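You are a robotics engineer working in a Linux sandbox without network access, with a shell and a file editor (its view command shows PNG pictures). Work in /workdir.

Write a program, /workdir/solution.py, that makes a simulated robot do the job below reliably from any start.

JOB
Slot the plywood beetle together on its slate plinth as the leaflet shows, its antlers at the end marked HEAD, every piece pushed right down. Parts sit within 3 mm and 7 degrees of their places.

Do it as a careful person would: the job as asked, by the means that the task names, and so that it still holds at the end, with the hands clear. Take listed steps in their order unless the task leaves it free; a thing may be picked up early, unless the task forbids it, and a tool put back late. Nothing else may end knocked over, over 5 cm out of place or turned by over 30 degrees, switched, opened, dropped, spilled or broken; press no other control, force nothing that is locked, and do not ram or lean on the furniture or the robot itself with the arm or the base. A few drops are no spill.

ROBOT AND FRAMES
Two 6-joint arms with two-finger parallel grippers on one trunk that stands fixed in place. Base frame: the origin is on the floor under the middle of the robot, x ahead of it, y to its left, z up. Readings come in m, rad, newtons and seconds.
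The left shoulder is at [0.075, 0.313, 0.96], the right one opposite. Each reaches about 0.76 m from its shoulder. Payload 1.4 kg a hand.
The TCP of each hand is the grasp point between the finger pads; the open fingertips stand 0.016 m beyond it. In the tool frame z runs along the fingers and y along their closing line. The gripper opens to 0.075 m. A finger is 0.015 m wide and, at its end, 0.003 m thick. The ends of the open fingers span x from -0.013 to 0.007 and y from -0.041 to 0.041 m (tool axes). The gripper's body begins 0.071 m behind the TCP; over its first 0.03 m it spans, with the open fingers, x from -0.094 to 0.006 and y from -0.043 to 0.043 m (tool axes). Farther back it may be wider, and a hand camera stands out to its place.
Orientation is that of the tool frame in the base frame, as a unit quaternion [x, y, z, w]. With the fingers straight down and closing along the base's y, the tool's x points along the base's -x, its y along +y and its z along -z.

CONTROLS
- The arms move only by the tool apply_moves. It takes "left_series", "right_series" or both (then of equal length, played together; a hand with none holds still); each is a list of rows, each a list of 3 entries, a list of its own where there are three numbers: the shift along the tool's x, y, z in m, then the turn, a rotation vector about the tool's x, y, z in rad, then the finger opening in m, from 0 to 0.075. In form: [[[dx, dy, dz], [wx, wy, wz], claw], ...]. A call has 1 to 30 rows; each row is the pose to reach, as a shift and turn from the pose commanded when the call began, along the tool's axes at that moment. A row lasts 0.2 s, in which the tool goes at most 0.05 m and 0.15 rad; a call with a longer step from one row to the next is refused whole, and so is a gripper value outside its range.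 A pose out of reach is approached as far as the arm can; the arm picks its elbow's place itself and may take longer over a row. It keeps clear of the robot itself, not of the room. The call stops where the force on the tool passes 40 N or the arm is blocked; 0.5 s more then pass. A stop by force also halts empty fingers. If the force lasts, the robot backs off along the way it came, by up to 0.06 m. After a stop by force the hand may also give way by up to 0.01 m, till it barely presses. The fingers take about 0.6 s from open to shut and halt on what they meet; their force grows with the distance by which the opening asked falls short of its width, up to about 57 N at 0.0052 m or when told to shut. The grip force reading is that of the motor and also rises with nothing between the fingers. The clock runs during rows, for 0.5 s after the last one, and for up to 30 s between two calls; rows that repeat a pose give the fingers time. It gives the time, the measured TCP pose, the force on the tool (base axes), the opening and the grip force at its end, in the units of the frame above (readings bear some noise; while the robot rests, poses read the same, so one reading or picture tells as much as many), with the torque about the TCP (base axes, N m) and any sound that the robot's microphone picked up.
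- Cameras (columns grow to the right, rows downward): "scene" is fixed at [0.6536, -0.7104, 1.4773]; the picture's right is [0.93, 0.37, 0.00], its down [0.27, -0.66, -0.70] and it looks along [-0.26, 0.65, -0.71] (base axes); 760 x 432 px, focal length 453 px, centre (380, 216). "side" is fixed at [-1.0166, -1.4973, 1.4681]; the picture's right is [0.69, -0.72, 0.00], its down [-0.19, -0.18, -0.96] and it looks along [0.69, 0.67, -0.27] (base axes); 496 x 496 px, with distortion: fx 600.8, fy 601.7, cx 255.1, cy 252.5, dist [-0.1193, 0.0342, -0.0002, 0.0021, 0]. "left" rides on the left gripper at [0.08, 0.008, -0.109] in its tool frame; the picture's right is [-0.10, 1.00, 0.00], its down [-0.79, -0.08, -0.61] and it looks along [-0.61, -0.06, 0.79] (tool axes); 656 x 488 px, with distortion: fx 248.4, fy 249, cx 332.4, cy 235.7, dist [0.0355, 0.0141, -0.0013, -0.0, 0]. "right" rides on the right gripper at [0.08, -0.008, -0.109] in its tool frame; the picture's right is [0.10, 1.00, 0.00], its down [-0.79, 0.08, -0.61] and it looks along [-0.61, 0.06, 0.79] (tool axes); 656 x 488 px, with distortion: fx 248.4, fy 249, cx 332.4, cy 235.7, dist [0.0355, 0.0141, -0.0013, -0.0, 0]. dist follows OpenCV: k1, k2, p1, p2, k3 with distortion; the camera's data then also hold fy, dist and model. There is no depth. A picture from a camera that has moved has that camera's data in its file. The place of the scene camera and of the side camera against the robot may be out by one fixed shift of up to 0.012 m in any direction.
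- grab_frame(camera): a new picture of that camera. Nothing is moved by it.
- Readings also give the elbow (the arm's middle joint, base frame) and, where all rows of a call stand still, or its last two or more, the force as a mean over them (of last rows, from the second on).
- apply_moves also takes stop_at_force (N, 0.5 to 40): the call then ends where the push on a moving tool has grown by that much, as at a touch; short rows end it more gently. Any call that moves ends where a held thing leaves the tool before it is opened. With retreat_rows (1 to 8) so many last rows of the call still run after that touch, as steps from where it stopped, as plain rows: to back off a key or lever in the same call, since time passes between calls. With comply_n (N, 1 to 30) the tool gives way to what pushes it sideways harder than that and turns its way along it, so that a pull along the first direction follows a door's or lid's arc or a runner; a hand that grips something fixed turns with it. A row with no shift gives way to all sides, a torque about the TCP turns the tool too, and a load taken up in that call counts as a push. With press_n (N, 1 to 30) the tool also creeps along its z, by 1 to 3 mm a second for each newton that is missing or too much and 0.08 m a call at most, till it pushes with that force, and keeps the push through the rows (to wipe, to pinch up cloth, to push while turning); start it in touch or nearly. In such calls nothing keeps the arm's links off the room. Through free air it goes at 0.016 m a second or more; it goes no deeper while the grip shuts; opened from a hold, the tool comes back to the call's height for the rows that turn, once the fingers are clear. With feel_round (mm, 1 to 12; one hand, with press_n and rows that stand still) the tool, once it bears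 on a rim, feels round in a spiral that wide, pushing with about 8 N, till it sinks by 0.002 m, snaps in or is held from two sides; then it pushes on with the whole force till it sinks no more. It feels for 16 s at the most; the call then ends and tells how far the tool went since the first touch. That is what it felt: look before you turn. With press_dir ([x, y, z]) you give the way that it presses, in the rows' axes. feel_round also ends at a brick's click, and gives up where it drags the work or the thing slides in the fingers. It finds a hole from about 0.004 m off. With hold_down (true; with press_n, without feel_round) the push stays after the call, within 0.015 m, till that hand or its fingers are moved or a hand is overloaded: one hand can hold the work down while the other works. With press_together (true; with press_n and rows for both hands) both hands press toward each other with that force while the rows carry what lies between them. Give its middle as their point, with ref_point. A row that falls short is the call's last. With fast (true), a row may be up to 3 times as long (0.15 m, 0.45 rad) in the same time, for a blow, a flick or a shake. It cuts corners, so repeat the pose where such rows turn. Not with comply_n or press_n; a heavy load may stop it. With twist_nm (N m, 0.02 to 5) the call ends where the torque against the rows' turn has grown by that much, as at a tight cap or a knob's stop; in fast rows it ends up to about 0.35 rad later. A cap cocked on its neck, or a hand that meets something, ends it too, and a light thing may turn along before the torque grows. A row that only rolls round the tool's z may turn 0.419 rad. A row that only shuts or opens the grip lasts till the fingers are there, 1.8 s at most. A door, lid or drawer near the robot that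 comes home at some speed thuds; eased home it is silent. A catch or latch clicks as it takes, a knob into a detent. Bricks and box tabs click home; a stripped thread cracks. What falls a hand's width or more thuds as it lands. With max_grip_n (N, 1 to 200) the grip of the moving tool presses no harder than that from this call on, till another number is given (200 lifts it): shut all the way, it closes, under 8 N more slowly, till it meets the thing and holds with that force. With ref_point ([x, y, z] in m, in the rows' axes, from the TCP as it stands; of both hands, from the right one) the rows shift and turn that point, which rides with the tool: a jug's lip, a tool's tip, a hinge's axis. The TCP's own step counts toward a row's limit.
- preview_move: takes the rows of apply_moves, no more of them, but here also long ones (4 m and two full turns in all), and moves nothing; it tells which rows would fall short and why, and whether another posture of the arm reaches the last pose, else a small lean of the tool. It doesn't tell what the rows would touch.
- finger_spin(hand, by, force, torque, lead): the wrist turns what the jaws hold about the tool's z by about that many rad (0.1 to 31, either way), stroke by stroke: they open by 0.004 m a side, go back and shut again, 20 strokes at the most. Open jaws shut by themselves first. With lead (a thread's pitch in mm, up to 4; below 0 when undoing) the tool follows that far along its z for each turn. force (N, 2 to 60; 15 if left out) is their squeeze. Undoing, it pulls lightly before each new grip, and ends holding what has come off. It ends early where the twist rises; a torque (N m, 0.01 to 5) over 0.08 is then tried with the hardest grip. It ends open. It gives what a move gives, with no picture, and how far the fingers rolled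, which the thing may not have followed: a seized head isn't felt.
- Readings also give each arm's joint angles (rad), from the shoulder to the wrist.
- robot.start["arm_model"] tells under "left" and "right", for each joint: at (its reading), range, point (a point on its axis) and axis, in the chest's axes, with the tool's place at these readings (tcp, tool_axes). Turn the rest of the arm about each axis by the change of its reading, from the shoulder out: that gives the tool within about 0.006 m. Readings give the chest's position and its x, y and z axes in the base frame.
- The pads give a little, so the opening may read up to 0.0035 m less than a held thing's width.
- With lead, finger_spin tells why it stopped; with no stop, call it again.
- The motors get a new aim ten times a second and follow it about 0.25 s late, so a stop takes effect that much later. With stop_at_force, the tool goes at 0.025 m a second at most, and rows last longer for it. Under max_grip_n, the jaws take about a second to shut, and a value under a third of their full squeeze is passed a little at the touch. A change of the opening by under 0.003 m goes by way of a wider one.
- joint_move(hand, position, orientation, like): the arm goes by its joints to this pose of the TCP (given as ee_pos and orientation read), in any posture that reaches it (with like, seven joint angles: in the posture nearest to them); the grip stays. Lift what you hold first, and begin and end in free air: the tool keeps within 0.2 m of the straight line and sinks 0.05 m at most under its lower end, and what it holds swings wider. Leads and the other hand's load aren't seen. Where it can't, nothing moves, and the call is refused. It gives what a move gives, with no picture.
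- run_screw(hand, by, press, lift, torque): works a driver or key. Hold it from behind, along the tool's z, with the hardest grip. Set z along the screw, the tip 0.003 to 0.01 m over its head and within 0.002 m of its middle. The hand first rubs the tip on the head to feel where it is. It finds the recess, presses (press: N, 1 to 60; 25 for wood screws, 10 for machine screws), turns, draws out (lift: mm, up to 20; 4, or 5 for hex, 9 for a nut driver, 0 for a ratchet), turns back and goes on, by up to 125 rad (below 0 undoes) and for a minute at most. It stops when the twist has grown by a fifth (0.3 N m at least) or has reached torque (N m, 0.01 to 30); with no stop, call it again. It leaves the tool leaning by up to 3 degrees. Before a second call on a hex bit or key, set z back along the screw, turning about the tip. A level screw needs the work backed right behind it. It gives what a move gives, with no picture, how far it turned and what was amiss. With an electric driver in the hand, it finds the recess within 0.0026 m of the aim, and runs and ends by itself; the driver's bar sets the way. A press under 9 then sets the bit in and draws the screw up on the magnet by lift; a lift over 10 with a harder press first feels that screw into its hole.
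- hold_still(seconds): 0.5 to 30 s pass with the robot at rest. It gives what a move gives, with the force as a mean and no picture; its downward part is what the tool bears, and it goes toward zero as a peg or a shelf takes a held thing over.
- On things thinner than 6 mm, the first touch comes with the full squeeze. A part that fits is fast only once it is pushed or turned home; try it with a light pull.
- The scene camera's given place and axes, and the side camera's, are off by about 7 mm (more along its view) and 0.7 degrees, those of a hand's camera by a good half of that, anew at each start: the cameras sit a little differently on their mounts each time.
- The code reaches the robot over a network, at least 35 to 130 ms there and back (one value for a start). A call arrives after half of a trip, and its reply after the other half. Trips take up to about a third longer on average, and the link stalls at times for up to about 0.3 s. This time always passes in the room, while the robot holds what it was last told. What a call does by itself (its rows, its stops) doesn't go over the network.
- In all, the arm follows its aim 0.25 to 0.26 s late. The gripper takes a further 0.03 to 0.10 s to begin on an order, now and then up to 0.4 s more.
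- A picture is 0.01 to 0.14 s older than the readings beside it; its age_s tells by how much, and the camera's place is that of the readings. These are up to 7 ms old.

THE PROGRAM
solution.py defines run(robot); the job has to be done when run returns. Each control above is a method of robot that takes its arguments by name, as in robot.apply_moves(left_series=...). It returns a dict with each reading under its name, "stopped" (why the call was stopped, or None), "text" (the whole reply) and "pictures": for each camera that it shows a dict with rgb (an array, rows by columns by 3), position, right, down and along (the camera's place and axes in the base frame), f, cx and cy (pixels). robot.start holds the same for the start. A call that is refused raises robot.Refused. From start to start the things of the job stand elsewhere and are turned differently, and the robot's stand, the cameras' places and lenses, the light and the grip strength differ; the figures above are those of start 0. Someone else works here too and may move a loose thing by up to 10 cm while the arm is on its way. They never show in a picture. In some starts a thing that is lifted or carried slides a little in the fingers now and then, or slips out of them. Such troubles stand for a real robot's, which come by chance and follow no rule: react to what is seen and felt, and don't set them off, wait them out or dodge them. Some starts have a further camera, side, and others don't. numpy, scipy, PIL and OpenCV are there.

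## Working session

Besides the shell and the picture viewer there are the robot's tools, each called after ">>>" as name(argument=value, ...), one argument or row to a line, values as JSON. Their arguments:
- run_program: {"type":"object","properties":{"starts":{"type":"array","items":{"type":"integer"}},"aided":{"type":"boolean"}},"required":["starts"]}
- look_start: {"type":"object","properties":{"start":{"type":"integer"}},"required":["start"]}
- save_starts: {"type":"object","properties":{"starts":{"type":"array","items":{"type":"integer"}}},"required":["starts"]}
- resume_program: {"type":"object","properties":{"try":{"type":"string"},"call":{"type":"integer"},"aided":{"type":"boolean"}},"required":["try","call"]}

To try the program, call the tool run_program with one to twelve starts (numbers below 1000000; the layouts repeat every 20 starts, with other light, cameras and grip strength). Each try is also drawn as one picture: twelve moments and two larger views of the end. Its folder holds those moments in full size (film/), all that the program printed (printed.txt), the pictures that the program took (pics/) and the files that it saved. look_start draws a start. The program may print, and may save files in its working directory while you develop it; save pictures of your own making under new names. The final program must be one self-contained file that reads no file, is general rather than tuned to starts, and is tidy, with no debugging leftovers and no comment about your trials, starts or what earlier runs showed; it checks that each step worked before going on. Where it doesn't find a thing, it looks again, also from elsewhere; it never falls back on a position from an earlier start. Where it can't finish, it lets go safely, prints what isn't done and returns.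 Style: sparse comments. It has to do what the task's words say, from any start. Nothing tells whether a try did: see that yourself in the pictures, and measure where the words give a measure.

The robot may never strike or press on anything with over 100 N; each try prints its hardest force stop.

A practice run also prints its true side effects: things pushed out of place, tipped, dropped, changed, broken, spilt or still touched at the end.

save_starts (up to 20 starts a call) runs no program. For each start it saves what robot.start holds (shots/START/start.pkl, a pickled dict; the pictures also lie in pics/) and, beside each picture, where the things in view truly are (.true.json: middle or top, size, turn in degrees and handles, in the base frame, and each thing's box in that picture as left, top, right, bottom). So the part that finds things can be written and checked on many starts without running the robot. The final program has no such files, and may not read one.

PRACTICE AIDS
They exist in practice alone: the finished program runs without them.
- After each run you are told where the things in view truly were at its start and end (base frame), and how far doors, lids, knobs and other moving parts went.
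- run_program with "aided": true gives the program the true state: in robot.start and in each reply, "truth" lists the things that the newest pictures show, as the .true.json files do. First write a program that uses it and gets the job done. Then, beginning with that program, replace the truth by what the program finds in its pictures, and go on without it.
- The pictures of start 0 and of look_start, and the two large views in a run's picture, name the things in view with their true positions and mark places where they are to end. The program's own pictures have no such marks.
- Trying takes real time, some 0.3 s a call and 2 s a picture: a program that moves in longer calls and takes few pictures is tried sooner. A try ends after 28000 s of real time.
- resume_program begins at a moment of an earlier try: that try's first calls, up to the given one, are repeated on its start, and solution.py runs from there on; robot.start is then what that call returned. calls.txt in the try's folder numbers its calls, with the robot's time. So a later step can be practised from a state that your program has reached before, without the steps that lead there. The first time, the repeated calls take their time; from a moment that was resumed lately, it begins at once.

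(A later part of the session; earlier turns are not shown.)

```bash
cd /workdir; cat src/k_fitting.py; cat dev/build.py
```

```text
CARRIERS = {"leg arch": "plinth", "name plate": "plinth", "spine": "leg arch", "wing case": "large rib"}
HOME, TIPPED = 0.0025, 0.0065


class Fitting:
    """A held piece on its way into its seat."""

    def __init__(self, skills, hand, seat):
        self.skills, self.scene, self.hand, self.piece, self.seat = skills, skills.scene, hand, hand.piece, seat
        self.entry, self.carrier = ENTRY[self.piece.name], CARRIERS.get(self.piece.name, "spine")
        self.eye = hand
        # Beyond the outer legs a plain push would tip the beetle, so there it aims inward.
        self.overhang = max(abs(seat[0, 3]) - LEG_STATIONS[-1] * MM, 0) / 0.042
        self.gentle = self.overhang > 0.6
        self.inward = -np.sign(seat[0, 3]) * self.overhang * self.scene.plinth.pose[:3, 0]
        # A wing case that misses outward slides down the ribs, so it is aimed toward the spine.
        self.bias = -0.0008 * np.sign(seat[1, 3]) * (self.piece.name == "wing case") * self.scene.plinth.pose[:3, 1]

    def target(self):
        """The seat, shifted along with the slots of the pieces that carry it."""
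        plinth, seat, shifts = self.scene.plinth, self.seat, []
        for other in self.scene.seated(self.carrier):
            along = seat[:3, 0]
            crossing = seat[:3, 3] + along * ((other.seat[:3, 3] - seat[:3, 3]) @ along) + Z * self.entry * 0.7
            shifts.append(carry(other.pose @ inv(other.seat), crossing) - carry(plinth.pose, crossing))
        return shifted(plinth.pose @ seat, (np.mean(shifts, 0) if shifts else 0) - 0.0005 * self.inward + self.bias)

    def goal(self, height):
        return lifted(self.target(), height) @ inv(self.piece.pose) @ self.hand.pose

    def said(self):
        return untwist(inv(self.target()) @ self.piece.pose) / MM

    @property
    def height(self):
        return self.piece.pose[2, 3] - self.target()[2, 3]

    @property
    def aside(self):
        return (self.piece.pose[:3, 3] - self.target()[:3, 3]) * (1, 1, 0)

    @property
    def yaw(self):
        return rotvec(self.piece.pose[:3, :3] @ self.target()[:3, :3].T)[2]

    @property
    def astray(self):
        return np.linalg.norm(self.aside) > 0.005

    @property
    def tipped(self):
        return any(self.scene.rise(spine) > TIPPED for spine in self.scene.seated("spine"))

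    def within_reach(self):
        """Whether the seat can be reached with the piece as it now lies in the fingers."""
        fingers = carry(self.goal(0), gripper_points(self.piece.pinch.width, 0))
        return (np.isfinite(strain(self.hand, np.array([self.goal(0), self.goal(self.entry)]), 0.003)).all()
                and Obstacles(self.scene).clearance(fingers) > -0.002)

    def run(self):
        """True once the piece is seen to be home; else it is left in the air above its seat."""
        self.skills.travel(self.hand, self.goal(self.entry + 2 * HOVER))
        self.eye, matches = self.skills.observe(self.hand, self.entry + 2 * HOVER)
        built = self.scene.seated()
        if built and all(match.count(*built) > 80 and match.share(*built) < 0.2 for match in matches):
            raise Stuck("the beetle no longer stands as it was built")
        for attempt in range(14):
            if self.tipped or not self.within_reach():
                note("!! tipped" if self.tipped else "!! out of reach")
                break
            if self.enter(attempt) and self.drive():
                return True
            if self.tipped or (self.astray and self.height < self.entry):
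                self.withdraw()
            if self.tipped:
                self.skills.look(self.eye)
        self.withdraw()
        return False

    def withdraw(self):
        self.hand.ease()
        self.hand.line(lifted(self.hand.pose, max(self.entry + 0.012 - self.height, 0)), 0.006)

    def enter(self, attempt):
        """Come down on the level where the piece may catch; True once it is past."""
        hand, level = self.hand, min(self.height, self.entry)
        depth = 0.007 if self.gentle else 0.009
        hand.approach(self.goal(level + 0.017), self.goal(level + 0.003), self.goal(level - depth))
        note("peck", self.said(), hand.force, hand.drift / MM)
        aside, yaw = self.aside, self.yaw
        if level - 0.004 < self.height < level + 0.001:
            hand.go_on(self.goal(level - 1.4 * depth))
            note("nudge", self.said(), hand.force)
        if self.height < level - 0.004:
            return not self.astray
        if self.height > level + 0.003 or attempt % 3 == 1:
            self.piece.loosen(self.piece.pinch.slide / 2)
            self.skills.look(self.eye)
        self.skills.look(hand)
        note("seen", self.said())
        if self.tipped or self.height < level - 0.003:
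            return not (self.tipped or self.astray)
        if (self.carrier == "plinth" or attempt > 1) and not self.gentle and self.height < level + 0.003 and self.work(5):
            return True
        hand.learn(0.45 * aside.clip(-0.0025, 0.0025), 0.4 * yaw)
        return False

    def work(self, cycles):
        """Twist the piece under a light push until it sinks."""
        level = self.height
        for cycle in range(cycles):
            if np.linalg.norm(self.aside) > 0.003:
                break
            force = (-400 * self.aside).clip(-1, 1) + 3.5 * self.inward - 4 * Z
            swing = (0.035, 0.05, 0.065)[min(cycle, 2)] if self.carrier == "plinth" else 0.03
            self.hand.wiggle(force, self.piece.pose[:3, 3], -self.yaw, swing)
            note("wiggled", self.said(), self.hand.force)
            if self.height < level - 0.0035:
                self.hand.ease()
                return True
        return False

    def drive(self):
        """Lower the piece along its slot and press it home; True if it is seen to be there."""
        hand, gentle = self.hand, self.gentle
        while self.height > (0.008 if gentle else 0.004):
            before = self.height
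            if np.linalg.norm(self.aside) > 0.0012:
                hand.learn(0.4 * self.aside.clip(-0.0025, 0.0025))
            hand.go_on(self.goal(max(before - (0.009 if gentle else 0.012), 0.003 if gentle else -0.004)))
            note("down", self.said(), hand.force)
            if self.astray:
                return False
            if before - self.height < 0.0015:
                break
        if self.height < 0.0105 or not gentle:
            self.press()
            if 0.003 < self.height < (0.006 if gentle else 0.0105):
                self.press()
        if self.settled():
            return True
        if self.height < 0.0105 and not (self.astray or self.tipped):
            self.work(2)
            self.press()
            return self.settled()
        self.skills.look(hand)
        return False

    def press(self):
        force = 5.5 * self.inward - (10 - 4 * self.overhang) * Z
        self.hand.push(force, carry(self.piece.pose, 0.012 * Z), np.clip(self.height, 0, 0.009))
        note("pressed", self.said(), self.hand.force)

    def settled(self):
        self.hand.ease()
        self.piece.loosen(self.piece.pinch.slide / 2)
        self.skills.jostle()
        self.skills.look(self.eye)
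        note("seen", self.said())
        return self.height < HOME and not self.astray

    def restore(self):
        """Take a piece that has risen, and what has risen with it, back down, and let go."""
        self.eye = self.skills.observe(self.hand, 0.01)[0]
        self.hand.line(self.scene.plinth.pose @ self.seat @ inv(self.piece.pose) @ self.hand.pose, 0.003)
        note("restored", untwist(inv(self.scene.plinth.pose @ self.seat) @ self.piece.pose) / MM, self.hand.force)
        self.drive()
        self.release()

    def tow(self, distance):
        """Draw the plinth toward the robot, or back, by the leg that stands in it, no harder than it takes."""
        hand, plinth, way = self.hand, self.scene.plinth, -np.sign(distance) * X
        start, force, done = self.piece.pose, 6, 0
        grasp, lengthwise = inv(start) @ hand.pose, abs(start[0, 0])
        for _ in range(50):
            pull = force * way - (1 + (0.15 + 0.25 * lengthwise) * force) * Z
            wind = hand.wind(pull, carry(self.piece.pose, (0.01 + 0.018 * lengthwise) * Z))
            aim = hand.nearby([shifted(start, (done + 0.008) * way) @ grasp])[0] + wind
            hand.follow(np.linspace(hand.aim, aim, 4)[1:], onward=True)
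            before, done = done, (self.piece.pose - start)[:3, 3] @ way
            note("tow", "%.1f %.1f" % (force, done / MM), untwist(inv(start) @ self.piece.pose) / MM, hand.force)
            force += np.clip((0.003 - done + before) / 0.004, -3, 0.8)
            if done > abs(distance) - 0.002 or force > 22:
                break
        hand.ease()
        moved = upright(self.piece.pose) @ inv(upright(start)) @ plinth.pose
        moved[2, 3] = plinth.pose[2, 3]
        plinth.put(plinth.parent, inv(plinth.parent.pose) @ moved, spread((5, 5, 0), (0, 0, 2)))
        self.piece.loosen(2 * self.piece.pinch.slide)
        for viewer in (self.eye, hand):
            self.skills.look(viewer)

    def release(self):
        """Let go; True if the piece is then seen to be right down."""
        piece, scene = self.piece, self.scene
        spine = scene.seated("spine") if self.carrier not in ("plinth", "leg arch") else []
        parent, local = (spine[0], inv(spine[0].seat) @ self.seat) if spine else (scene.plinth, self.seat)
        piece.seat = self.seat
        self.skills.let_go(self.hand, "seated", parent, local, SLACK.get(piece.name, RIB_SLACK) + spread((0, 0, 1), 0))
        self.skills.jostle()
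        return self.stays()

    def stays(self):
        """Whether the piece is seen right down, from where the hands are or else from better places."""
        missed = 0
        for viewer, anew in ((self.eye, False), (self.hand, False), (self.hand.other, True), (self.hand, True)):
            if anew and not self.skills.watch(viewer, self.piece):
                continue
            match = self.skills.look(viewer, self.piece)
            note("seated?", self.piece.name, self.said(), "%.2f" % match.share(self.piece), match.count(self.piece))
            if match.share(self.piece) > 0.25 and self.height < HOME:
                return True
            missed += missing(match, self.piece)
        note("not seated", self.said())
        return self.height < HOME and missed < 2
import ast,glob,re,sys
HEAD='''"""Slots the plywood beetle together on its plinth.

The hand cameras match a model of the kit against the edges in their pictures. That gives the
poses of the plinth, the racks and the pieces, and also how far the arms are off their readings.
One hand carries a piece and feels it into its slot while the other one watches.
"""
'''
TITLES={'b':'Solids','c':'Pictures','d':'Arm kinematics','e':'The kit','f':'Estimation','g':'Hands','h':'The scene','i':'Planning','j':'Skills','k':'Fitting a piece','l':'Getting a fallen piece back','m':'The job'}
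parts=[]
for f in sorted(glob.glob('/workdir/src/[a-z]_*.py')):
    s=open(f).read();L=s.split('\n');drop=set()
    for n in ast.walk(ast.parse(s)):
        if isinstance(n,ast.Expr) and isinstance(n.value,ast.Call) and getattr(n.value.func,'id','')=='note': drop|=set(range(n.lineno-1,n.end_lineno))
        if isinstance(n,ast.FunctionDef) and n.name in('note','said'): drop|=set(range(n.lineno-1,n.end_lineno+1+(n.name=='note')))
    s='\n'.join(l for i,l in enumerate(L) if i not in drop).strip('\n')
    k=f.split('/')[-1][0]
    parts.append(('# ---- %s ----\n\n'%TITLES[k] if k in TITLES else '')+s)
out=HEAD+'\n\n\n'.join(parts)+'\n'
compile(out,'solution.py','exec');assert 'note(' not in out and 'said' not in out
open(sys.argv[1] if len(sys.argv)>1 else '/workdir/solution.py','w').write(out);print(len(out.split('\n')),'lines; longest',max(map(len,out.split('\n'))))
```

```bash
cd /workdir; dev/lg 035_start407 220 2>/dev/null | grep -n -E "firm up|restored|=====|Stopped|Not right|inspect|tipped" | head -80; cat src/l_rescue.py
```

```text
2:1306 !! firm up neck shield left [('neck shield', np.float64(6.4)), ('middle rib', np.float64(5.5)), ('large rib', np.float64(3.7)), ('large rib', np.float64(2.0)), ('spine', np.float64(7.1))]
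11:1358 restored [ -2.6  -2.3  11.2 -14.   15.9  -3.4] [-10.    2.1   3.1]
19:1382 !! firm up neck shield left [('neck shield', np.float64(21.4)), ('middle rib', np.float64(16.8)), ('large rib', np.float64(11.9)), ('large rib', np.float64(7.1)), ('large rib', np.float64(2.3)), ('spine', np.float64
26:1414 restored [ -3.6  -3.4  19.7 -30.5  20.4 -11.8] [-11.5   2.7   6.8]
33:1437 !! firm up neck shield left [('neck shield', np.float64(22.1)), ('middle rib', np.float64(19.1)), ('large rib', np.float64(16.3)), ('large rib', np.float64(13.6)), ('large rib', np.float64(10.9)), ('spine', np.float
40:1462 restored [  0.3  -6.7  21.8 -32.6  19.2  -1.3] [-10.3   4.5   6.7]
47:1486 !! firm up neck shield left [('neck shield', np.float64(22.3)), ('middle rib', np.float64(19.4)), ('large rib', np.float64(16.8)), ('large rib', np.float64(14.1)), ('large rib', np.float64(11.6)), ('spine', np.float
54:1514 restored [  0.2  -4.9   8.1 -20.4   8.6   2.5] [-10.6   4.8   2.3]
60:1529 ===== antlers left True cost 4.4 lean 6 tilt -24 [-22.9   0.   41.9] 
68:1581 !! tipped
75:1644 !! firm up neck shield left [('neck shield', np.float64(9.4)), ('large rib', np.float64(9.4)), ('large rib', np.float64(9.4)), ('large rib', np.float64(9.3)), ('middle rib', np.float64(9.1)), ('spine', np.float64(9.
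83:1687 restored [ -0.3  -4.4   9.2 -16.2   5.5  -0. ] [ 6.5 -0.7  4.6]
89:1702 !! firm up neck shield left [('neck shield', np.float64(8.3)), ('large rib', np.float64(7.8)), ('middle rib', np.float64(7.8)), ('large rib', np.float64(7.8)), ('large rib', np.float64(7.7)), ('spine', np.float64(7.
97:1741 restored [ -0.2  -4.4   9.7 -21.1   7.    2.6] [ 7.5 -0.9  2.3]
103:1754 !! firm up neck shield left [('neck shield', np.float64(7.8)), ('large rib', np.float64(7.5)), ('middle rib', np.float64(7.5)), ('large rib', np.float64(7.4)), ('large rib', np.float64(7.3)), ('spine', np.float64(7.
110:1778 restored [ -0.3  -4.    8.9 -16.7   8.8  -0.6] [ 7.5 -1.5  2.6]
116:1793 !! firm up neck shield left [('neck shield', np.float64(7.7)), ('middle rib', np.float64(7.5)), ('large rib', np.float64(7.5)), ('large rib', np.float64(7.4)), ('large rib', np.float64(7.3)), ('spine', np.float64(7.
123:1815 restored [-0.8 -4.1  8.3 -5.5  4.   5.7] [7.1 0.1 7.3]
129:1827 ===== antlers left True cost 3.4 lean 0 tilt -24 [-22.9   0.   41.9] 
138:1882 !! tipped
146:1947 !! firm up large rib left [('large rib', np.float64(8.8)), ('large rib', np.float64(8.7)), ('large rib', np.float64(8.7)), ('neck shield', np.float64(8.6)), ('middle rib', np.float64(8.5)), ('spine', np.float64(8.8)
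156:1991 restored [-1.   4.3  8.4 13.3 14.   1.4] [ 3.3 -3.4  7.3]
162:2004 !! firm up large rib left [('large rib', np.float64(7.9)), ('large rib', np.float64(7.3)), ('large rib', np.float64(7.2)), ('middle rib', np.float64(6.7)), ('neck shield', np.float64(6.4)), ('spine', np.float64(7.8)
170:2030 restored [-1.   3.2  7.5 14.8  6.5 -1.3] [-0.6  0.6  5.2]
176:2044 !! firm up large rib left [('large rib', np.float64(7.7)), ('large rib', np.float64(7.5)), ('large rib', np.float64(7.5)), ('middle rib', np.float64(7.3)), ('neck shield', np.float64(7.0)), ('spine', np.float64(7.8)
183:2070 restored [ 0.6  3.5  8.8  7.1 -6.5  0.4] [ 5.6  0.9 10.6]
189:2086 !! firm up large rib left [('large rib', np.float64(7.9)), ('neck shield', np.float64(7.9)), ('large rib', np.float64(7.8)), ('middle rib', np.float64(7.8)), ('large rib', np.float64(7.8)), ('spine', np.float64(7.8)
196:2106 restored [ -0.9  -3.3   8.7 -10.9   4.9  -2.8] [ 8.2 -1.6  7. ]
202:2119 ===== antlers left True cost 3.4 lean 0 tilt -24 [-22.9   0.   41.9] 
211:2164 !! tipped
221:2228 !! firm up neck shield left [('neck shield', np.float64(9.0)), ('large rib', np.float64(8.8)), ('large rib', np.float64(8.8)), ('large rib', np.float64(8.7)), ('middle rib', np.float64(8.7)), ('spine', np.float64(8.
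229:2267 restored [  0.9  -4.1   8.6 -13.1   3.5   2.3] [ 6.5 -2.   3.3]
235:2280 !! firm up neck shield left [('neck shield', np.float64(7.6)), ('middle rib', np.float64(7.5)), ('large rib', np.float64(7.5)), ('large rib', np.float64(7.4)), ('large rib', np.float64(7.2)), ('spine', np.float64(7.
243:2302 restored [-0.5 -3.3  8.2 -9.9  2.4  0.7] [ 6.8 -0.6  6.3]
249:2315 !! firm up neck shield left [('neck shield', np.float64(7.5)), ('middle rib', np.float64(7.4)), ('large rib', np.float64(7.4)), ('large rib', np.float64(7.3)), ('large rib', np.float64(7.2)), ('spine', np.float64(7.
256:2335 restored [ -1.3  -3.5   8.2 -10.5   3.1  -0.9] [ 5.5 -0.9  5.9]
262:2347 !! firm up neck shield left [('neck shield', np.float64(7.7)), ('middle rib', np.float64(7.4)), ('large rib', np.float64(7.2)), ('large rib', np.float64(7.1)), ('large rib', np.float64(7.0)), ('spine', np.float64(7.
269:2367 restored [-0.5 -3.4  8.4 -9.5  4.8  3.8] [ 5.4 -0.8  5.5]
275:2381 ===== antlers left True cost 3.7 lean 0 tilt -24 [-22.9   0.   41.9] 
283:2439 !! tipped
290:2499 !! firm up neck shield left [('neck shield', np.float64(8.5)), ('middle rib', np.float64(8.2)), ('large rib', np.float64(8.2)), ('large rib', np.float64(8.1)), ('large rib', np.float64(8.0)), ('spine', np.float64(8.
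298:2535 restored [  0.2  -4.5   9.2 -19.1  11.5   2.4] [ 6.7 -0.8  3.3]
304:2546 !! firm up neck shield left [('neck shield', np.float64(7.1)), ('middle rib', np.float64(7.0)), ('large rib', np.float64(6.9)), ('large rib', np.float64(6.9)), ('large rib', np.float64(6.8)), ('spine', np.float64(7.
313:2571 restored [ -0.8  -3.6   9.1 -13.7  12.5  -0.6] [ 8.9 -2.5  6.2]
319:2585 !! firm up neck shield left [('neck shield', np.float64(7.2)), ('middle rib', np.float64(6.8)), ('large rib', np.float64(6.5)), ('large rib', np.float64(6.5)), ('large rib', np.float64(6.5)), ('spine', np.float64(6.
326:2603 restored [ -1.9  -3.6   8.1 -11.8  14.2  -2.7] [ 7.3 -0.8  6.9]
332:2614 !! firm up neck shield left [('neck shield', np.float64(6.9)), ('middle rib', np.float64(6.8)), ('large rib', np.float64(6.6)), ('large rib', np.float64(6.6)), ('large rib', np.float64(6.5)), ('spine', np.float64(6.
340:2636 restored [ -0.8  -3.8   8.7 -16.4  11.6   3.5] [ 7.1 -2.4  1.7]
346:2648 ===== antlers left True cost 3.3 lean 0 tilt -24 [-22.9   0.   41.9] 
355:2689 !! tipped
362:2751 !! firm up large rib left [('large rib', np.float64(8.7)), ('neck shield', np.float64(8.6)), ('large rib', np.float64(8.4)), ('large rib', np.float64(8.4)), ('middle rib', np.float64(8.3)), ('spine', np.float64(8.5)
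370:2790 restored [ 0.3  3.3  8.7  7.4 -4.5  0.2] [ 4.  -0.7  4.7]
376:2803 !! firm up large rib left [('large rib', np.float64(8.0)), ('large rib', np.float64(7.8)), ('large rib', np.float64(7.7)), ('neck shield', np.float64(7.5)), ('middle rib', np.float64(7.5)), ('spine', np.float64(7.9)
388:2849 restored [-0.3 -0.1 -1.1  2.5 -4.1 -0.9] [ 4.2 -1.5  3. ]
394:2862 ===== antlers left True cost 3.0 lean 0 tilt -24 [-22.9   0.   41.9] 
411:2937 ===== head piece left True cost 1.1 lean 0 tilt -12 [-11.8   0.   31.1] 
430:3015 LOOK 151 l inspect 0.50/1466 leg arch 0.04/67
434:3029 LOOK 152 r inspect 0.55/1531 leg arch 0.06/67
435:3029 inspect [('leg arch', np.float64(-0.1)), ('leg arch', np.float64(-0.1)), ('leg arch', np.float64(0.0)), ('spine', np.float64(-0.3)), ('middle rib', np.float64(-0.3)), ('middle rib', np.float64(-0.3)), ('large rib', 
436:3029 END Not right down: leg arch.
FOUND = spread(3, 6)
STAND_OFF = 0.03
SHADES, SHARP, BASE, WEIGHT, SEEDS, ROUNDS = (0.45, 0.6, 0.8, 1.05), 0.03, 0.25, 3, 20000, 4
STAGES = ((6, 7, 600), (3.5, 5, 250), (2, 3, 100), (1, 2, 40))
Hold = namedtuple("Hold", "hand grasp pinch exit")


class Evidence:
    """What speaks for a lost piece in a picture: patches of its colour, and sharp edges that nothing known explains."""

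    SIDES = 8

    def __init__(self, scene, hand, view, kind):
        self.view, self.kind, view.pose = view, kind, hand.camera.pose
        ids, self.near, colours, _ = view.render(scene.bodies(scene.things()))
        pixels = np.indices((view.w, view.h)).T
        self.rays = np.dstack([(pixels - view.c) / view.f, np.ones(ids.shape)]) @ view.pose[:3, :3].T
        ground = view.pose[:3, 3] + self.rays / self.near.clip(0.1)[..., None]
        lo, hi = scene.extent()
        valid = view.inside(pixels, 4) & ((ground > lo - 0.03) & (ground < hi + (0.01, 0.03, 0.12))).all(-1)
        valid = cv2.erode(valid.astype(np.uint8), np.ones((5, 5)), borderValue=0) > 0
        tone = cv2.GaussianBlur(tone_of(255 * view.sample(pixels) ** (1 / GAMMA)), (0, 0), 0.6)
        gx, gy = np.gradient(tone, axis=(1, 0))
        tone -= np.median((tone - tone_of(colours[ids]))[valid], 0) if valid.any() else 0
        misfit = lambda colour: np.min([np.linalg.norm(tone - tone_of(colour * light), axis=-1) for light in SHADES], 0)
        self.colour = np.where(valid, (misfit(colours[ids]) - misfit(kind.solid.colour[0]) - 0.04).clip(-0.2, 0.2), 0)
        known = cv2.morphologyEx(ids.astype(np.uint16), cv2.MORPH_GRADIENT, np.ones((4, 4))) > 0
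        size = (gx ** 2 + gy ** 2).sum(-1) + 1e-9
        sharp = (np.sqrt(size) - cv2.medianBlur(np.sqrt(size).astype(np.float32), 5) / 2).clip(0) ** 2
        self.edges = []
        for angle in np.arange(self.SIDES) * np.pi / self.SIDES:
            vote = (((gx * np.cos(angle) + gy * np.sin(angle)) ** 2).sum(-1) / size) ** 4 * sharp / (sharp + SHARP ** 2)
            self.edges.append(np.where(valid & ~known, vote, 0).astype(np.float32))
        self.base = BASE * np.where(known, 0.3, 1) * valid

    def blurred(self, reach):
        widen = lambda vote: cv2.blur(cv2.dilate(vote, np.ones((reach, reach))), (reach, reach))
        return np.array([widen(vote) - self.base for vote in self.edges])

    def places(self, count, heights, rng):
        """Points behind the pixels that speak for the piece."""
        weight = cv2.GaussianBlur(np.max(self.edges, 0) + self.colour, (0, 0), 4).clip(0).ravel() ** 3 + 1e-9
        rays = self.rays.reshape(-1, 3)[rng.choice(len(weight), count, p=weight / weight.sum())]
        eye = self.view.pose[:3, 3]
        return eye + rays * ((heights - eye[2]) / rays[:, 2].clip(None, -0.05))[:, None]

    def pixels(self, local):
        """Rows and columns of points before the camera, and whether they are in sight."""
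        view = self.view
        uv = view.project(local.clip((-9, -9, NEAR))).round().clip(0, (view.w - 1, view.h - 1)).astype(int)
        return uv[..., 1], uv[..., 0], self.near[uv[..., 1], uv[..., 0]] * (local[..., 2] - 0.003) < 1

    def score(self, poses, edges):
        """How well poses about the piece's middle fit its visible face and outlines."""
        kind, T = self.kind, inv(self.view.pose) @ poses
        sheet, normal, middle = np.swapaxes(T[:, :3, :3:2], 1, 2), T[:, None, :3, 1], T[:, None, :3, 3]
        toward = -middle / np.linalg.norm(middle, axis=2, keepdims=True)
        facing = (normal * toward).sum(2)
        front = normal * np.sign(facing)[..., None] * HALF * MM
        v, u, seen = self.pixels((kind.face * MM - kind.middle[::2]) @ sheet + middle + front)
        total = (self.colour[v, u] * seen * np.abs(facing)).sum(1) * kind.pitch ** 2
        step = len(kind.edge) // 70 + 1
        rim, out = (kind.edge[::step] * MM - kind.middle[::2]) @ sheet + middle, kind.normals[::step] @ sheet
        along = (kind.normals[::step, ::-1] * (1, -1)) @ sheet
        along = along[..., :2] - rim[..., :2] * along[..., 2:] / rim[..., 2:].clip(NEAR)
        side = np.round(np.arctan2(along[..., 0], -along[..., 1]) * self.SIDES / np.pi).astype(int) % self.SIDES
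        length = np.linalg.norm(along, axis=2).clip(0, 1) * kind.shares[::step] * step
        for points, shown in ((rim + front, 1), (rim - front, (3 * (out * toward).sum(2)).clip(0, 1))):
            v, u, seen = self.pixels(points)
            total += WEIGHT * (edges[side, v, u] * seen * shown * length).sum(1)
        return total


def distinct(poses, values, count, cell):
    """The best poses, no two of them alike."""
    order = np.argsort(-values)
    keys = np.c_[poses[order, :3, 3] / cell, poses[order, :3, 2] * 2.5, np.abs(poses[order, :3, 1]) * 2.5].round()
    return order[np.sort(np.unique(keys, axis=0, return_index=True)[1])[:count]]


def traces(scene, views, piece, count=8):
    """The poses, however it may lie, in which a lost piece best explains the pictures of both hands."""
    rng, kind, n = scene.belief.rng, piece.kind, SEEDS
    proofs = [Evidence(scene, hand, view, kind) for hand, view in views.items()]
    floor, points = scene.bench.pose[2, 3], kind.rim[::len(kind.rim) // 40 + 1] - kind.middle
    clearance = lambda poses: poses[:, 2, 3] + (poses[:, 2, :3] @ points.T).min(1) - scene.ground(poses[:, :3, 3])
    tilts = rng.choice([0, 0, 10, 15, 20, 35, 55, 75, 90, 90], n) + 180 * rng.integers(2, size=n)
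    rolls = np.where((tilts % 180 == 90) & (rng.random(n) < 0.7), 2 * tilts - 180, rng.uniform(0, 360, n))
    turns = Rotation.from_euler("ZXY", np.c_[rng.uniform(0, 360, n), tilts - 90, rolls], degrees=True)
    places = np.vstack([proof.places(n // 2, floor + rng.exponential(0.025, n // 2), rng) for proof in proofs])
    poses = frames(turns, places - turns.apply(points[rng.integers(len(points), size=n)]))
    poses[:, 2, 3] -= clearance(poses) * (rng.random(n) < 0.8)
    for size, reach, kept in STAGES:
        edges = [proof.blurred(reach) for proof in proofs]
        score = lambda poses: sum(proof.score(poses, e) for proof, e in zip(proofs, edges))
        poses = poses[distinct(poses, score(poses), kept, 0.012)]
        for _ in range(ROUNDS):
            steps = rng.normal(size=(kept, 12, 6)) * size * spread(1, min(160 / kind.length, 3)) * (rng.random((kept, 12, 6)) < 0.5)
            steps = (steps * (np.arange(12) > 0)[:, None])[:len(poses)].reshape(-1, 6)
            poses = np.repeat(poses, 12, 0) @ frames(Rotation.from_rotvec(steps[:, 3:]), steps[:, :3])
            poses[:, 2, 3] -= clearance(poses).clip(None, 0)
            values = score(poses).reshape(-1, 12)
            poses = poses[values.argmax(1) + 12 * np.arange(len(values))]
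    values = values.max(1)
    return [(values[i], poses[i] @ frame(p=-kind.middle)) for i in distinct(poses, values, count, 0.012)]


@cache
def rim_grasps(name):
    """Tool poses that pinch a lying piece by two opposite edges, in its frame, with their costs and widths."""
    kind, found = KINDS[name], {}
    across = kind.edge - kind.edge[:, None]
    widths = np.linalg.norm(across, axis=2) + 1e-6
    across /= widths[..., None]
    slant = np.arccos(np.minimum(-(across * kind.normals[:, None]).sum(2), (across * kind.normals).sum(2)).clip(-1, 1))
    for i, j in sorted(np.argwhere((widths > 9) & (widths < 63) & (slant < 16 * DEG)), key=lambda pair: -slant[tuple(pair)]):
        middle, y = np.insert((kind.edge[i] + kind.edge[j]) / 2, 1, 0) * MM, np.insert(across[i, j], 1, 0)
        cost = (slant[i, j] / (10 * DEG)) ** 2 + (np.linalg.norm(middle - kind.middle) / 0.025) ** 2
        found[(*(middle / 0.004).round(), *(y * 6).round())] = middle, y, cost, widths[i, j] * MM
    rows = [(frame(np.array([np.cross(y, z), y, z]).T, middle + depth * z) @ spin(1, lean * DEG) @ frame(p=-TIP * Z),
             cost + (lean / 15) ** 2 + (0.008 - depth) * 250, width)
            for middle, y, cost, width in found.values() for z in (Y, -Y) for lean in (0, -20, 20) for depth in (0.004, 0.008)]
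    return [np.array(column) for column in zip(*rows)]


def exit_from(room, points):
    """A shift from which these points can rise straight up; sideways where something overhangs them."""
    ways = [0.03 * Z] + [turn(Z * k * np.pi / 4) @ (reach, 0, 0.012) for reach in (0.025, 0.05) for k in range(8)]
    for way in ways:
        path = [way * k for k in (0.25, 0.5, 0.75)] + [way + z * Z for z in np.arange(0, 0.13, 0.008)]
        if all(room.from_pieces(points + step) > 0 for step in path):
            return way
    return None


def stands(grasp):
    """Whether a piece can be stood on level ground out of this grasp."""
    return not edgewise(grasp) and carry(grasp, gripper_points(FLAT.narrow))[:, 2].min() > 0.008


def holds(scene, piece):
    """Ways to take hold of a piece however it lies, the best first."""
    room, kind = Obstacles(scene, [piece], 0, rails=True), piece.kind
    (flat, base), (poses, costs, widths) = grasps(piece.name, True), rim_grasps(piece.name)
    poses, costs = np.vstack([poses, flat]), np.r_[costs, base]
    tools, core = piece.pose @ poses, carry(piece.pose, np.insert(kind.edge - 2.5 * kind.normals, 1, 0, 1) * MM)
    slant = np.arccos(-tools[:, 2, 2].clip(-1, 1))
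    costs = np.where(slant < 55 * DEG, costs + (slant / (25 * DEG)) ** 2 + 3 * (poses[:, 2, 2] > -0.7), np.inf)
    costs = np.concatenate([costs + np.maximum(strain(h, tools), strain(h, lifted(tools, 0.03))) for h in scene.hands])
    for play in (0.012, 0.006):
        for k in cheapest(costs, 3000):
            hand, i = scene.hands[k // len(poses)], k % len(poses)
            pinch = FLAT._replace(wide=FLAT.width + 2 * play) if i >= len(widths) else \
                Pinch(widths[i], widths[i] + play, widths[i] + play, spread((2, 1.5, 2), (4, 6, 4)), spread(2, 2))
            wide, shut = (gripper_points(round(width, 3), 0) for width in (pinch.wide, pinch.width))
            if (kind.distance(carry(poses[i], wide)).min() > play / 5 and kind.distance(carry(poses[i], shut)).min() > -0.002
                    and all(room.clearance(carry(tools[i], wide - back * Z)) > play / 6 for back in (0.0045, 0.015, STAND_OFF))
                    and rise_clearance(hand, tools[i] @ frame(p=-STAND_OFF * Z), wide, room) > 0.002):
                way = exit_from(room, np.vstack([carry(tools[i], shut), core]))
                if way is not None:
                    yield Hold(hand, poses[i], pinch, way)


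def take_overs(scene, hold, piece, seat):
    """Routes on which the other hand goes on with a held piece, one for each slant, the best first."""
    hand, room, (poses, base) = hold.hand.other, Obstacles(scene, [piece], 0), grasps(piece.name)
    giver = np.vstack([gripper_points(round(width, 3), 0) for width in (hold.pinch.width, hold.pinch.wide)])
    taker = np.vstack([gripper_points(width, 0)[::3] for width in (FLAT.width, FLAT.narrow, FLAT.wide)])
    giver = cKDTree(carry(hold.grasp, giver))
    gaps = np.array([giver.query(carry(pose, taker), distance_upper_bound=0.015)[0].min() for pose in poses])
    base = np.where(edgewise(poses) | (gaps < 0.006), np.inf, base + ((0.015 - gaps).clip(0) / 0.003) ** 2)
    routes = [Route(base[i] + RELAY_COST, piece, hand, poses[i], 0, None) for i in varied(poses, base, lambda i: stands(poses[i]))]
    for extra, way in postures(piece, seat):
        costs = extra + base + seat_costs(hand, piece, scene.plinth.pose @ way, poses)
        routes += [Route(costs[i], piece, hand, poses[i], 0, way)
                   for i in varied(poses, costs, lambda i: can_seat(hand, piece, poses[i], scene.plinth.pose @ way, room))]
    return sorted(routes, key=lambda route: route.cost)


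def meeting(scene, route, held):
    """A pose in the air at which one hand can offer a piece and the other one take it; None if there is none."""
    taker, giver, piece, n = route.hand, route.hand.other, route.piece, 12000
    rng, room = np.random.default_rng(2), Obstacles(scene, [piece])
    poses = frames(Rotation.from_quat(rng.normal(size=(n, 4))), rng.uniform((0.3, -0.1, 0.92), (0.45, 0.1, 1.0), (n, 3)))
    poses = poses @ frame(p=-piece.kind.middle)
    tools = [(hand, poses @ grasp @ frame(p=-back * Z)) for hand, grasp in ((giver, held), (taker, route.grasp))
             for back in (0, 3 * STAND_OFF)]
    costs = sum(strain(hand, T) - 3 * T[:, :3, 2] @ (0.3, -0.7 * hand.outward, -0.6) for hand, T in tools)
    for k in cheapest(costs, 100):
        qs = [hand.tool.joints_for(T[k]) for hand, T in tools]
        points = np.vstack([carry(T[k], gripper_points(WIDE)) for _, T in tools] + [carry(poses[k], piece.kind.rim)])
        if (all(hand.in_bounds(q) for (hand, _), q in zip(tools, qs)) and giver.gap(qs[0], taker, qs[3]) > 0
                and points[:, 2].min() > room.top + 0.02 and room.clearance(points) > 0.02):
            return poses[k]
    return None


def passing(scene, hold, piece, seat):
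    """The best route for the other hand, and where the piece is handed to it; None if it cannot be."""
    meetings = ((route, meeting(scene, route, hold.grasp)) for route in take_overs(scene, hold, piece, seat)[:12])
    return next(((route, pose) for route, pose in meetings if pose is not None), None)


def best_hold(scene, piece, seat):
    """A hold on a fallen piece out of which it can be stood down or handed over; None if there is none."""
    tried = []
    for hold in holds(scene, piece):
        if stands(hold.grasp):
            return hold
        if len(tried) < 12 and all(np.abs(hold.grasp - other)[:3].max() > 0.3 for other in tried):
            if passing(scene, hold, piece, seat):
                return hold
            tried.append(hold.grasp)
    return None


class Rescue(Skills):
    """What it takes to get back a piece that is not where it was, or has fallen."""

    def seek(self, piece):
        """Look for a piece at its place, then round it, and after a new survey all over the bench."""
        scene, last = self.scene, carry(piece.pose, piece.kind.middle)
        for hand in self.hands if piece.place in ("rack", "loose") else ():
            self.park(hand.other)
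            self.watch(hand, piece)
            if self.look(hand, piece).share(piece) > 0.33:
                return
        lo, hi = scene.extent()
        spots = [np.array([x, y, 0]) for x in (lo[0] + 0.06, hi[0] - 0.08) for y in np.linspace(lo[1] + 0.06, hi[1] - 0.06, 6)]
        spots = [last] + sorted(spots, key=lambda spot: np.linalg.norm((spot - last)[:2]))
        if any(self.close_in(piece, spot) for spot in spots[:4]):
            return
        for hand in self.hands:
            self.park(hand)
        scene.forget()
        self.survey()
        if not any(self.close_in(piece, spot) for spot in spots):
            raise Stuck(f"the {piece.name} is not to be found")

    def lose(self, piece, pose):
        piece.place = "lost"
        piece.put(self.scene.bench, inv(self.scene.bench.pose) @ pose, FOUND)

    def close_in(self, piece, spot):
        """Turn both cameras on a spot, and then on what they show there; True once that is surely the piece."""
        self.lose(piece, self.scene.grounded(frame(turn(X * np.pi / 2), spot)) @ frame(p=-piece.kind.middle))
        for look in range(3):
            near, far = sorted(self.hands, key=lambda hand: -hand.outward * spot[1])
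            self.park(far)
            for hand in (near, far):
                self.watch(hand, piece)
            score, share = self.trace(piece)
            before, spot = spot, carry(piece.pose, piece.kind.middle)
            if share > 0.42 and score > (14 if look else 50) and np.linalg.norm((spot - before)[:2]) < 0.04:
                piece.place = "loose" if piece.pose[2, 2] > np.cos(8 * DEG) else "fallen"
                note("found", self, piece)
                return True
            if share < 0.3 or score < 5 * look:
                break
        return False

    def trace(self, piece):
        """Put a lost piece where it best fits the pictures of both hands; returns the score and share of its edges."""
        scene, belief, trials = self.scene, self.belief, []
        views = {hand: scene.picture(hand) for hand in self.hands}
        note("before trace", self, piece, views)
        for hand, view in views.items():
            self.fit(hand, view)
        kept, last = (belief.x.copy(), belief.P.copy()), piece.pose
        for value, pose in traces(scene, views, piece):
            for _ in range(2):
                belief.x, belief.P = kept[0].copy(), kept[1].copy()
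                self.lose(piece, pose)
                matches = []
                for hand, view in views.items():
                    matches.append(scene.best_match(view, hand, [piece], [None], 5.0))
                    belief.accept(matches[-1])
                pose = piece.pose
            share = sum(m.share(piece) * m.count(piece) for m in matches) / max(sum(m.count(piece) for m in matches), 60)
            trials.append((sum(m.score for m in matches), share, pose, value))
        note("trace", *["%.0f %.2f %.0f %s %.0f|" % (t[0], t[1], t[3], carry(t[2], piece.kind.middle) / MM, np.arccos(abs(t[2][2, 1])) / DEG) for t in sorted(trials, key=lambda t: -t[0])[:3]])
        score, share, pose, _ = max(trials, key=lambda trial: trial[0], default=(0, 0, last, 0))
        belief.x, belief.P = kept
        self.lose(piece, pose)
        return score, share

    def retrieve(self, piece, hold, seat):
        """Pick up a fallen piece and get a grasp of it that is of use; returns the route to go on with, if so."""
        hand, grasp = hold.hand, lambda: piece.pose @ hold.grasp
        note("hold", hand.side, "%.0f %.0f" % (hold.pinch.width / MM, hold.pinch.wide / MM), untwist(hold.grasp) / MM, hold.exit / MM)
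        above = -STAND_OFF * grasp()[:3, 2]
        self.travel(hand, shifted(grasp(), above), opening=hold.pinch.wide)
        if not self.close_on(hand, piece, hold.pinch, grasp, above):
            return None
        self.take_up(hand, piece, hold.grasp, hold.pinch)
        taken = hand.pose
        hand.line(shifted(taken, hold.exit), 0.005)
        hand.swing(raised(hand, hand.pose, self.load_points(hand), Obstacles(self.scene).top + 0.02))
        piece.loosen(2 * hold.pinch.slide)
        if not missing(self.look(hand), piece):
            held = inv(piece.pose) @ hand.pose
            route = Route(0, piece, hand, held, 0, None) if stands(held) else self.hand_over(hold._replace(grasp=held), seat)
            if route:
                return route
        self.travel(hand, shifted(taken, hold.exit))
        hand.line(lifted(taken, 0.002), 0.005)
        self.drop(hand)
        hand.line(shifted(taken, above), 0.008)
        return None

    def drop(self, hand):
        """Open the fingers; where their piece then lies has to be seen anew."""
        piece, hand.piece = hand.piece, None
        self.lose(piece, piece.pose)
        hand.grip(piece.pinch.narrow, 4)

    def hand_over(self, hold, seat):
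        """Let the other hand take a held piece by its faces; returns its route, if it does."""
        giver, taker, piece = hold.hand, hold.hand.other, hold.hand.piece
        self.park(taker)
        route, pose = passing(self.scene, hold, piece, seat) or (None, None)
        if route is None:
            return None
        note("hand over", "%.1f" % route.cost, route.seat is not None, untwist(route.grasp) / MM, untwist(pose) / MM)
        self.travel(giver, pose @ hold.grasp)
        self.look(giver)
        grasp = lambda: piece.pose @ route.grasp
        above = -STAND_OFF * grasp()[:3, 2]
        taker.swing(*self.stops(taker, shifted(grasp(), 3 * above))[0], opening=FLAT.wide)
        self.look(taker)
        taker.line(shifted(grasp(), 1.2 * above), 0.01, rest=1)
        leaving = giver
        if self.close_on(taker, piece, FLAT, grasp, above):
            giver.piece = None
            self.take_up(taker, piece, route.grasp, FLAT)
            giver.grip(hold.pinch.wide, 4)
        else:
            leaving, route = taker, None
        leaving.line(leaving.pose @ frame(p=-3 * STAND_OFF * Z), 0.008)
        self.park(leaving)
        return route
```

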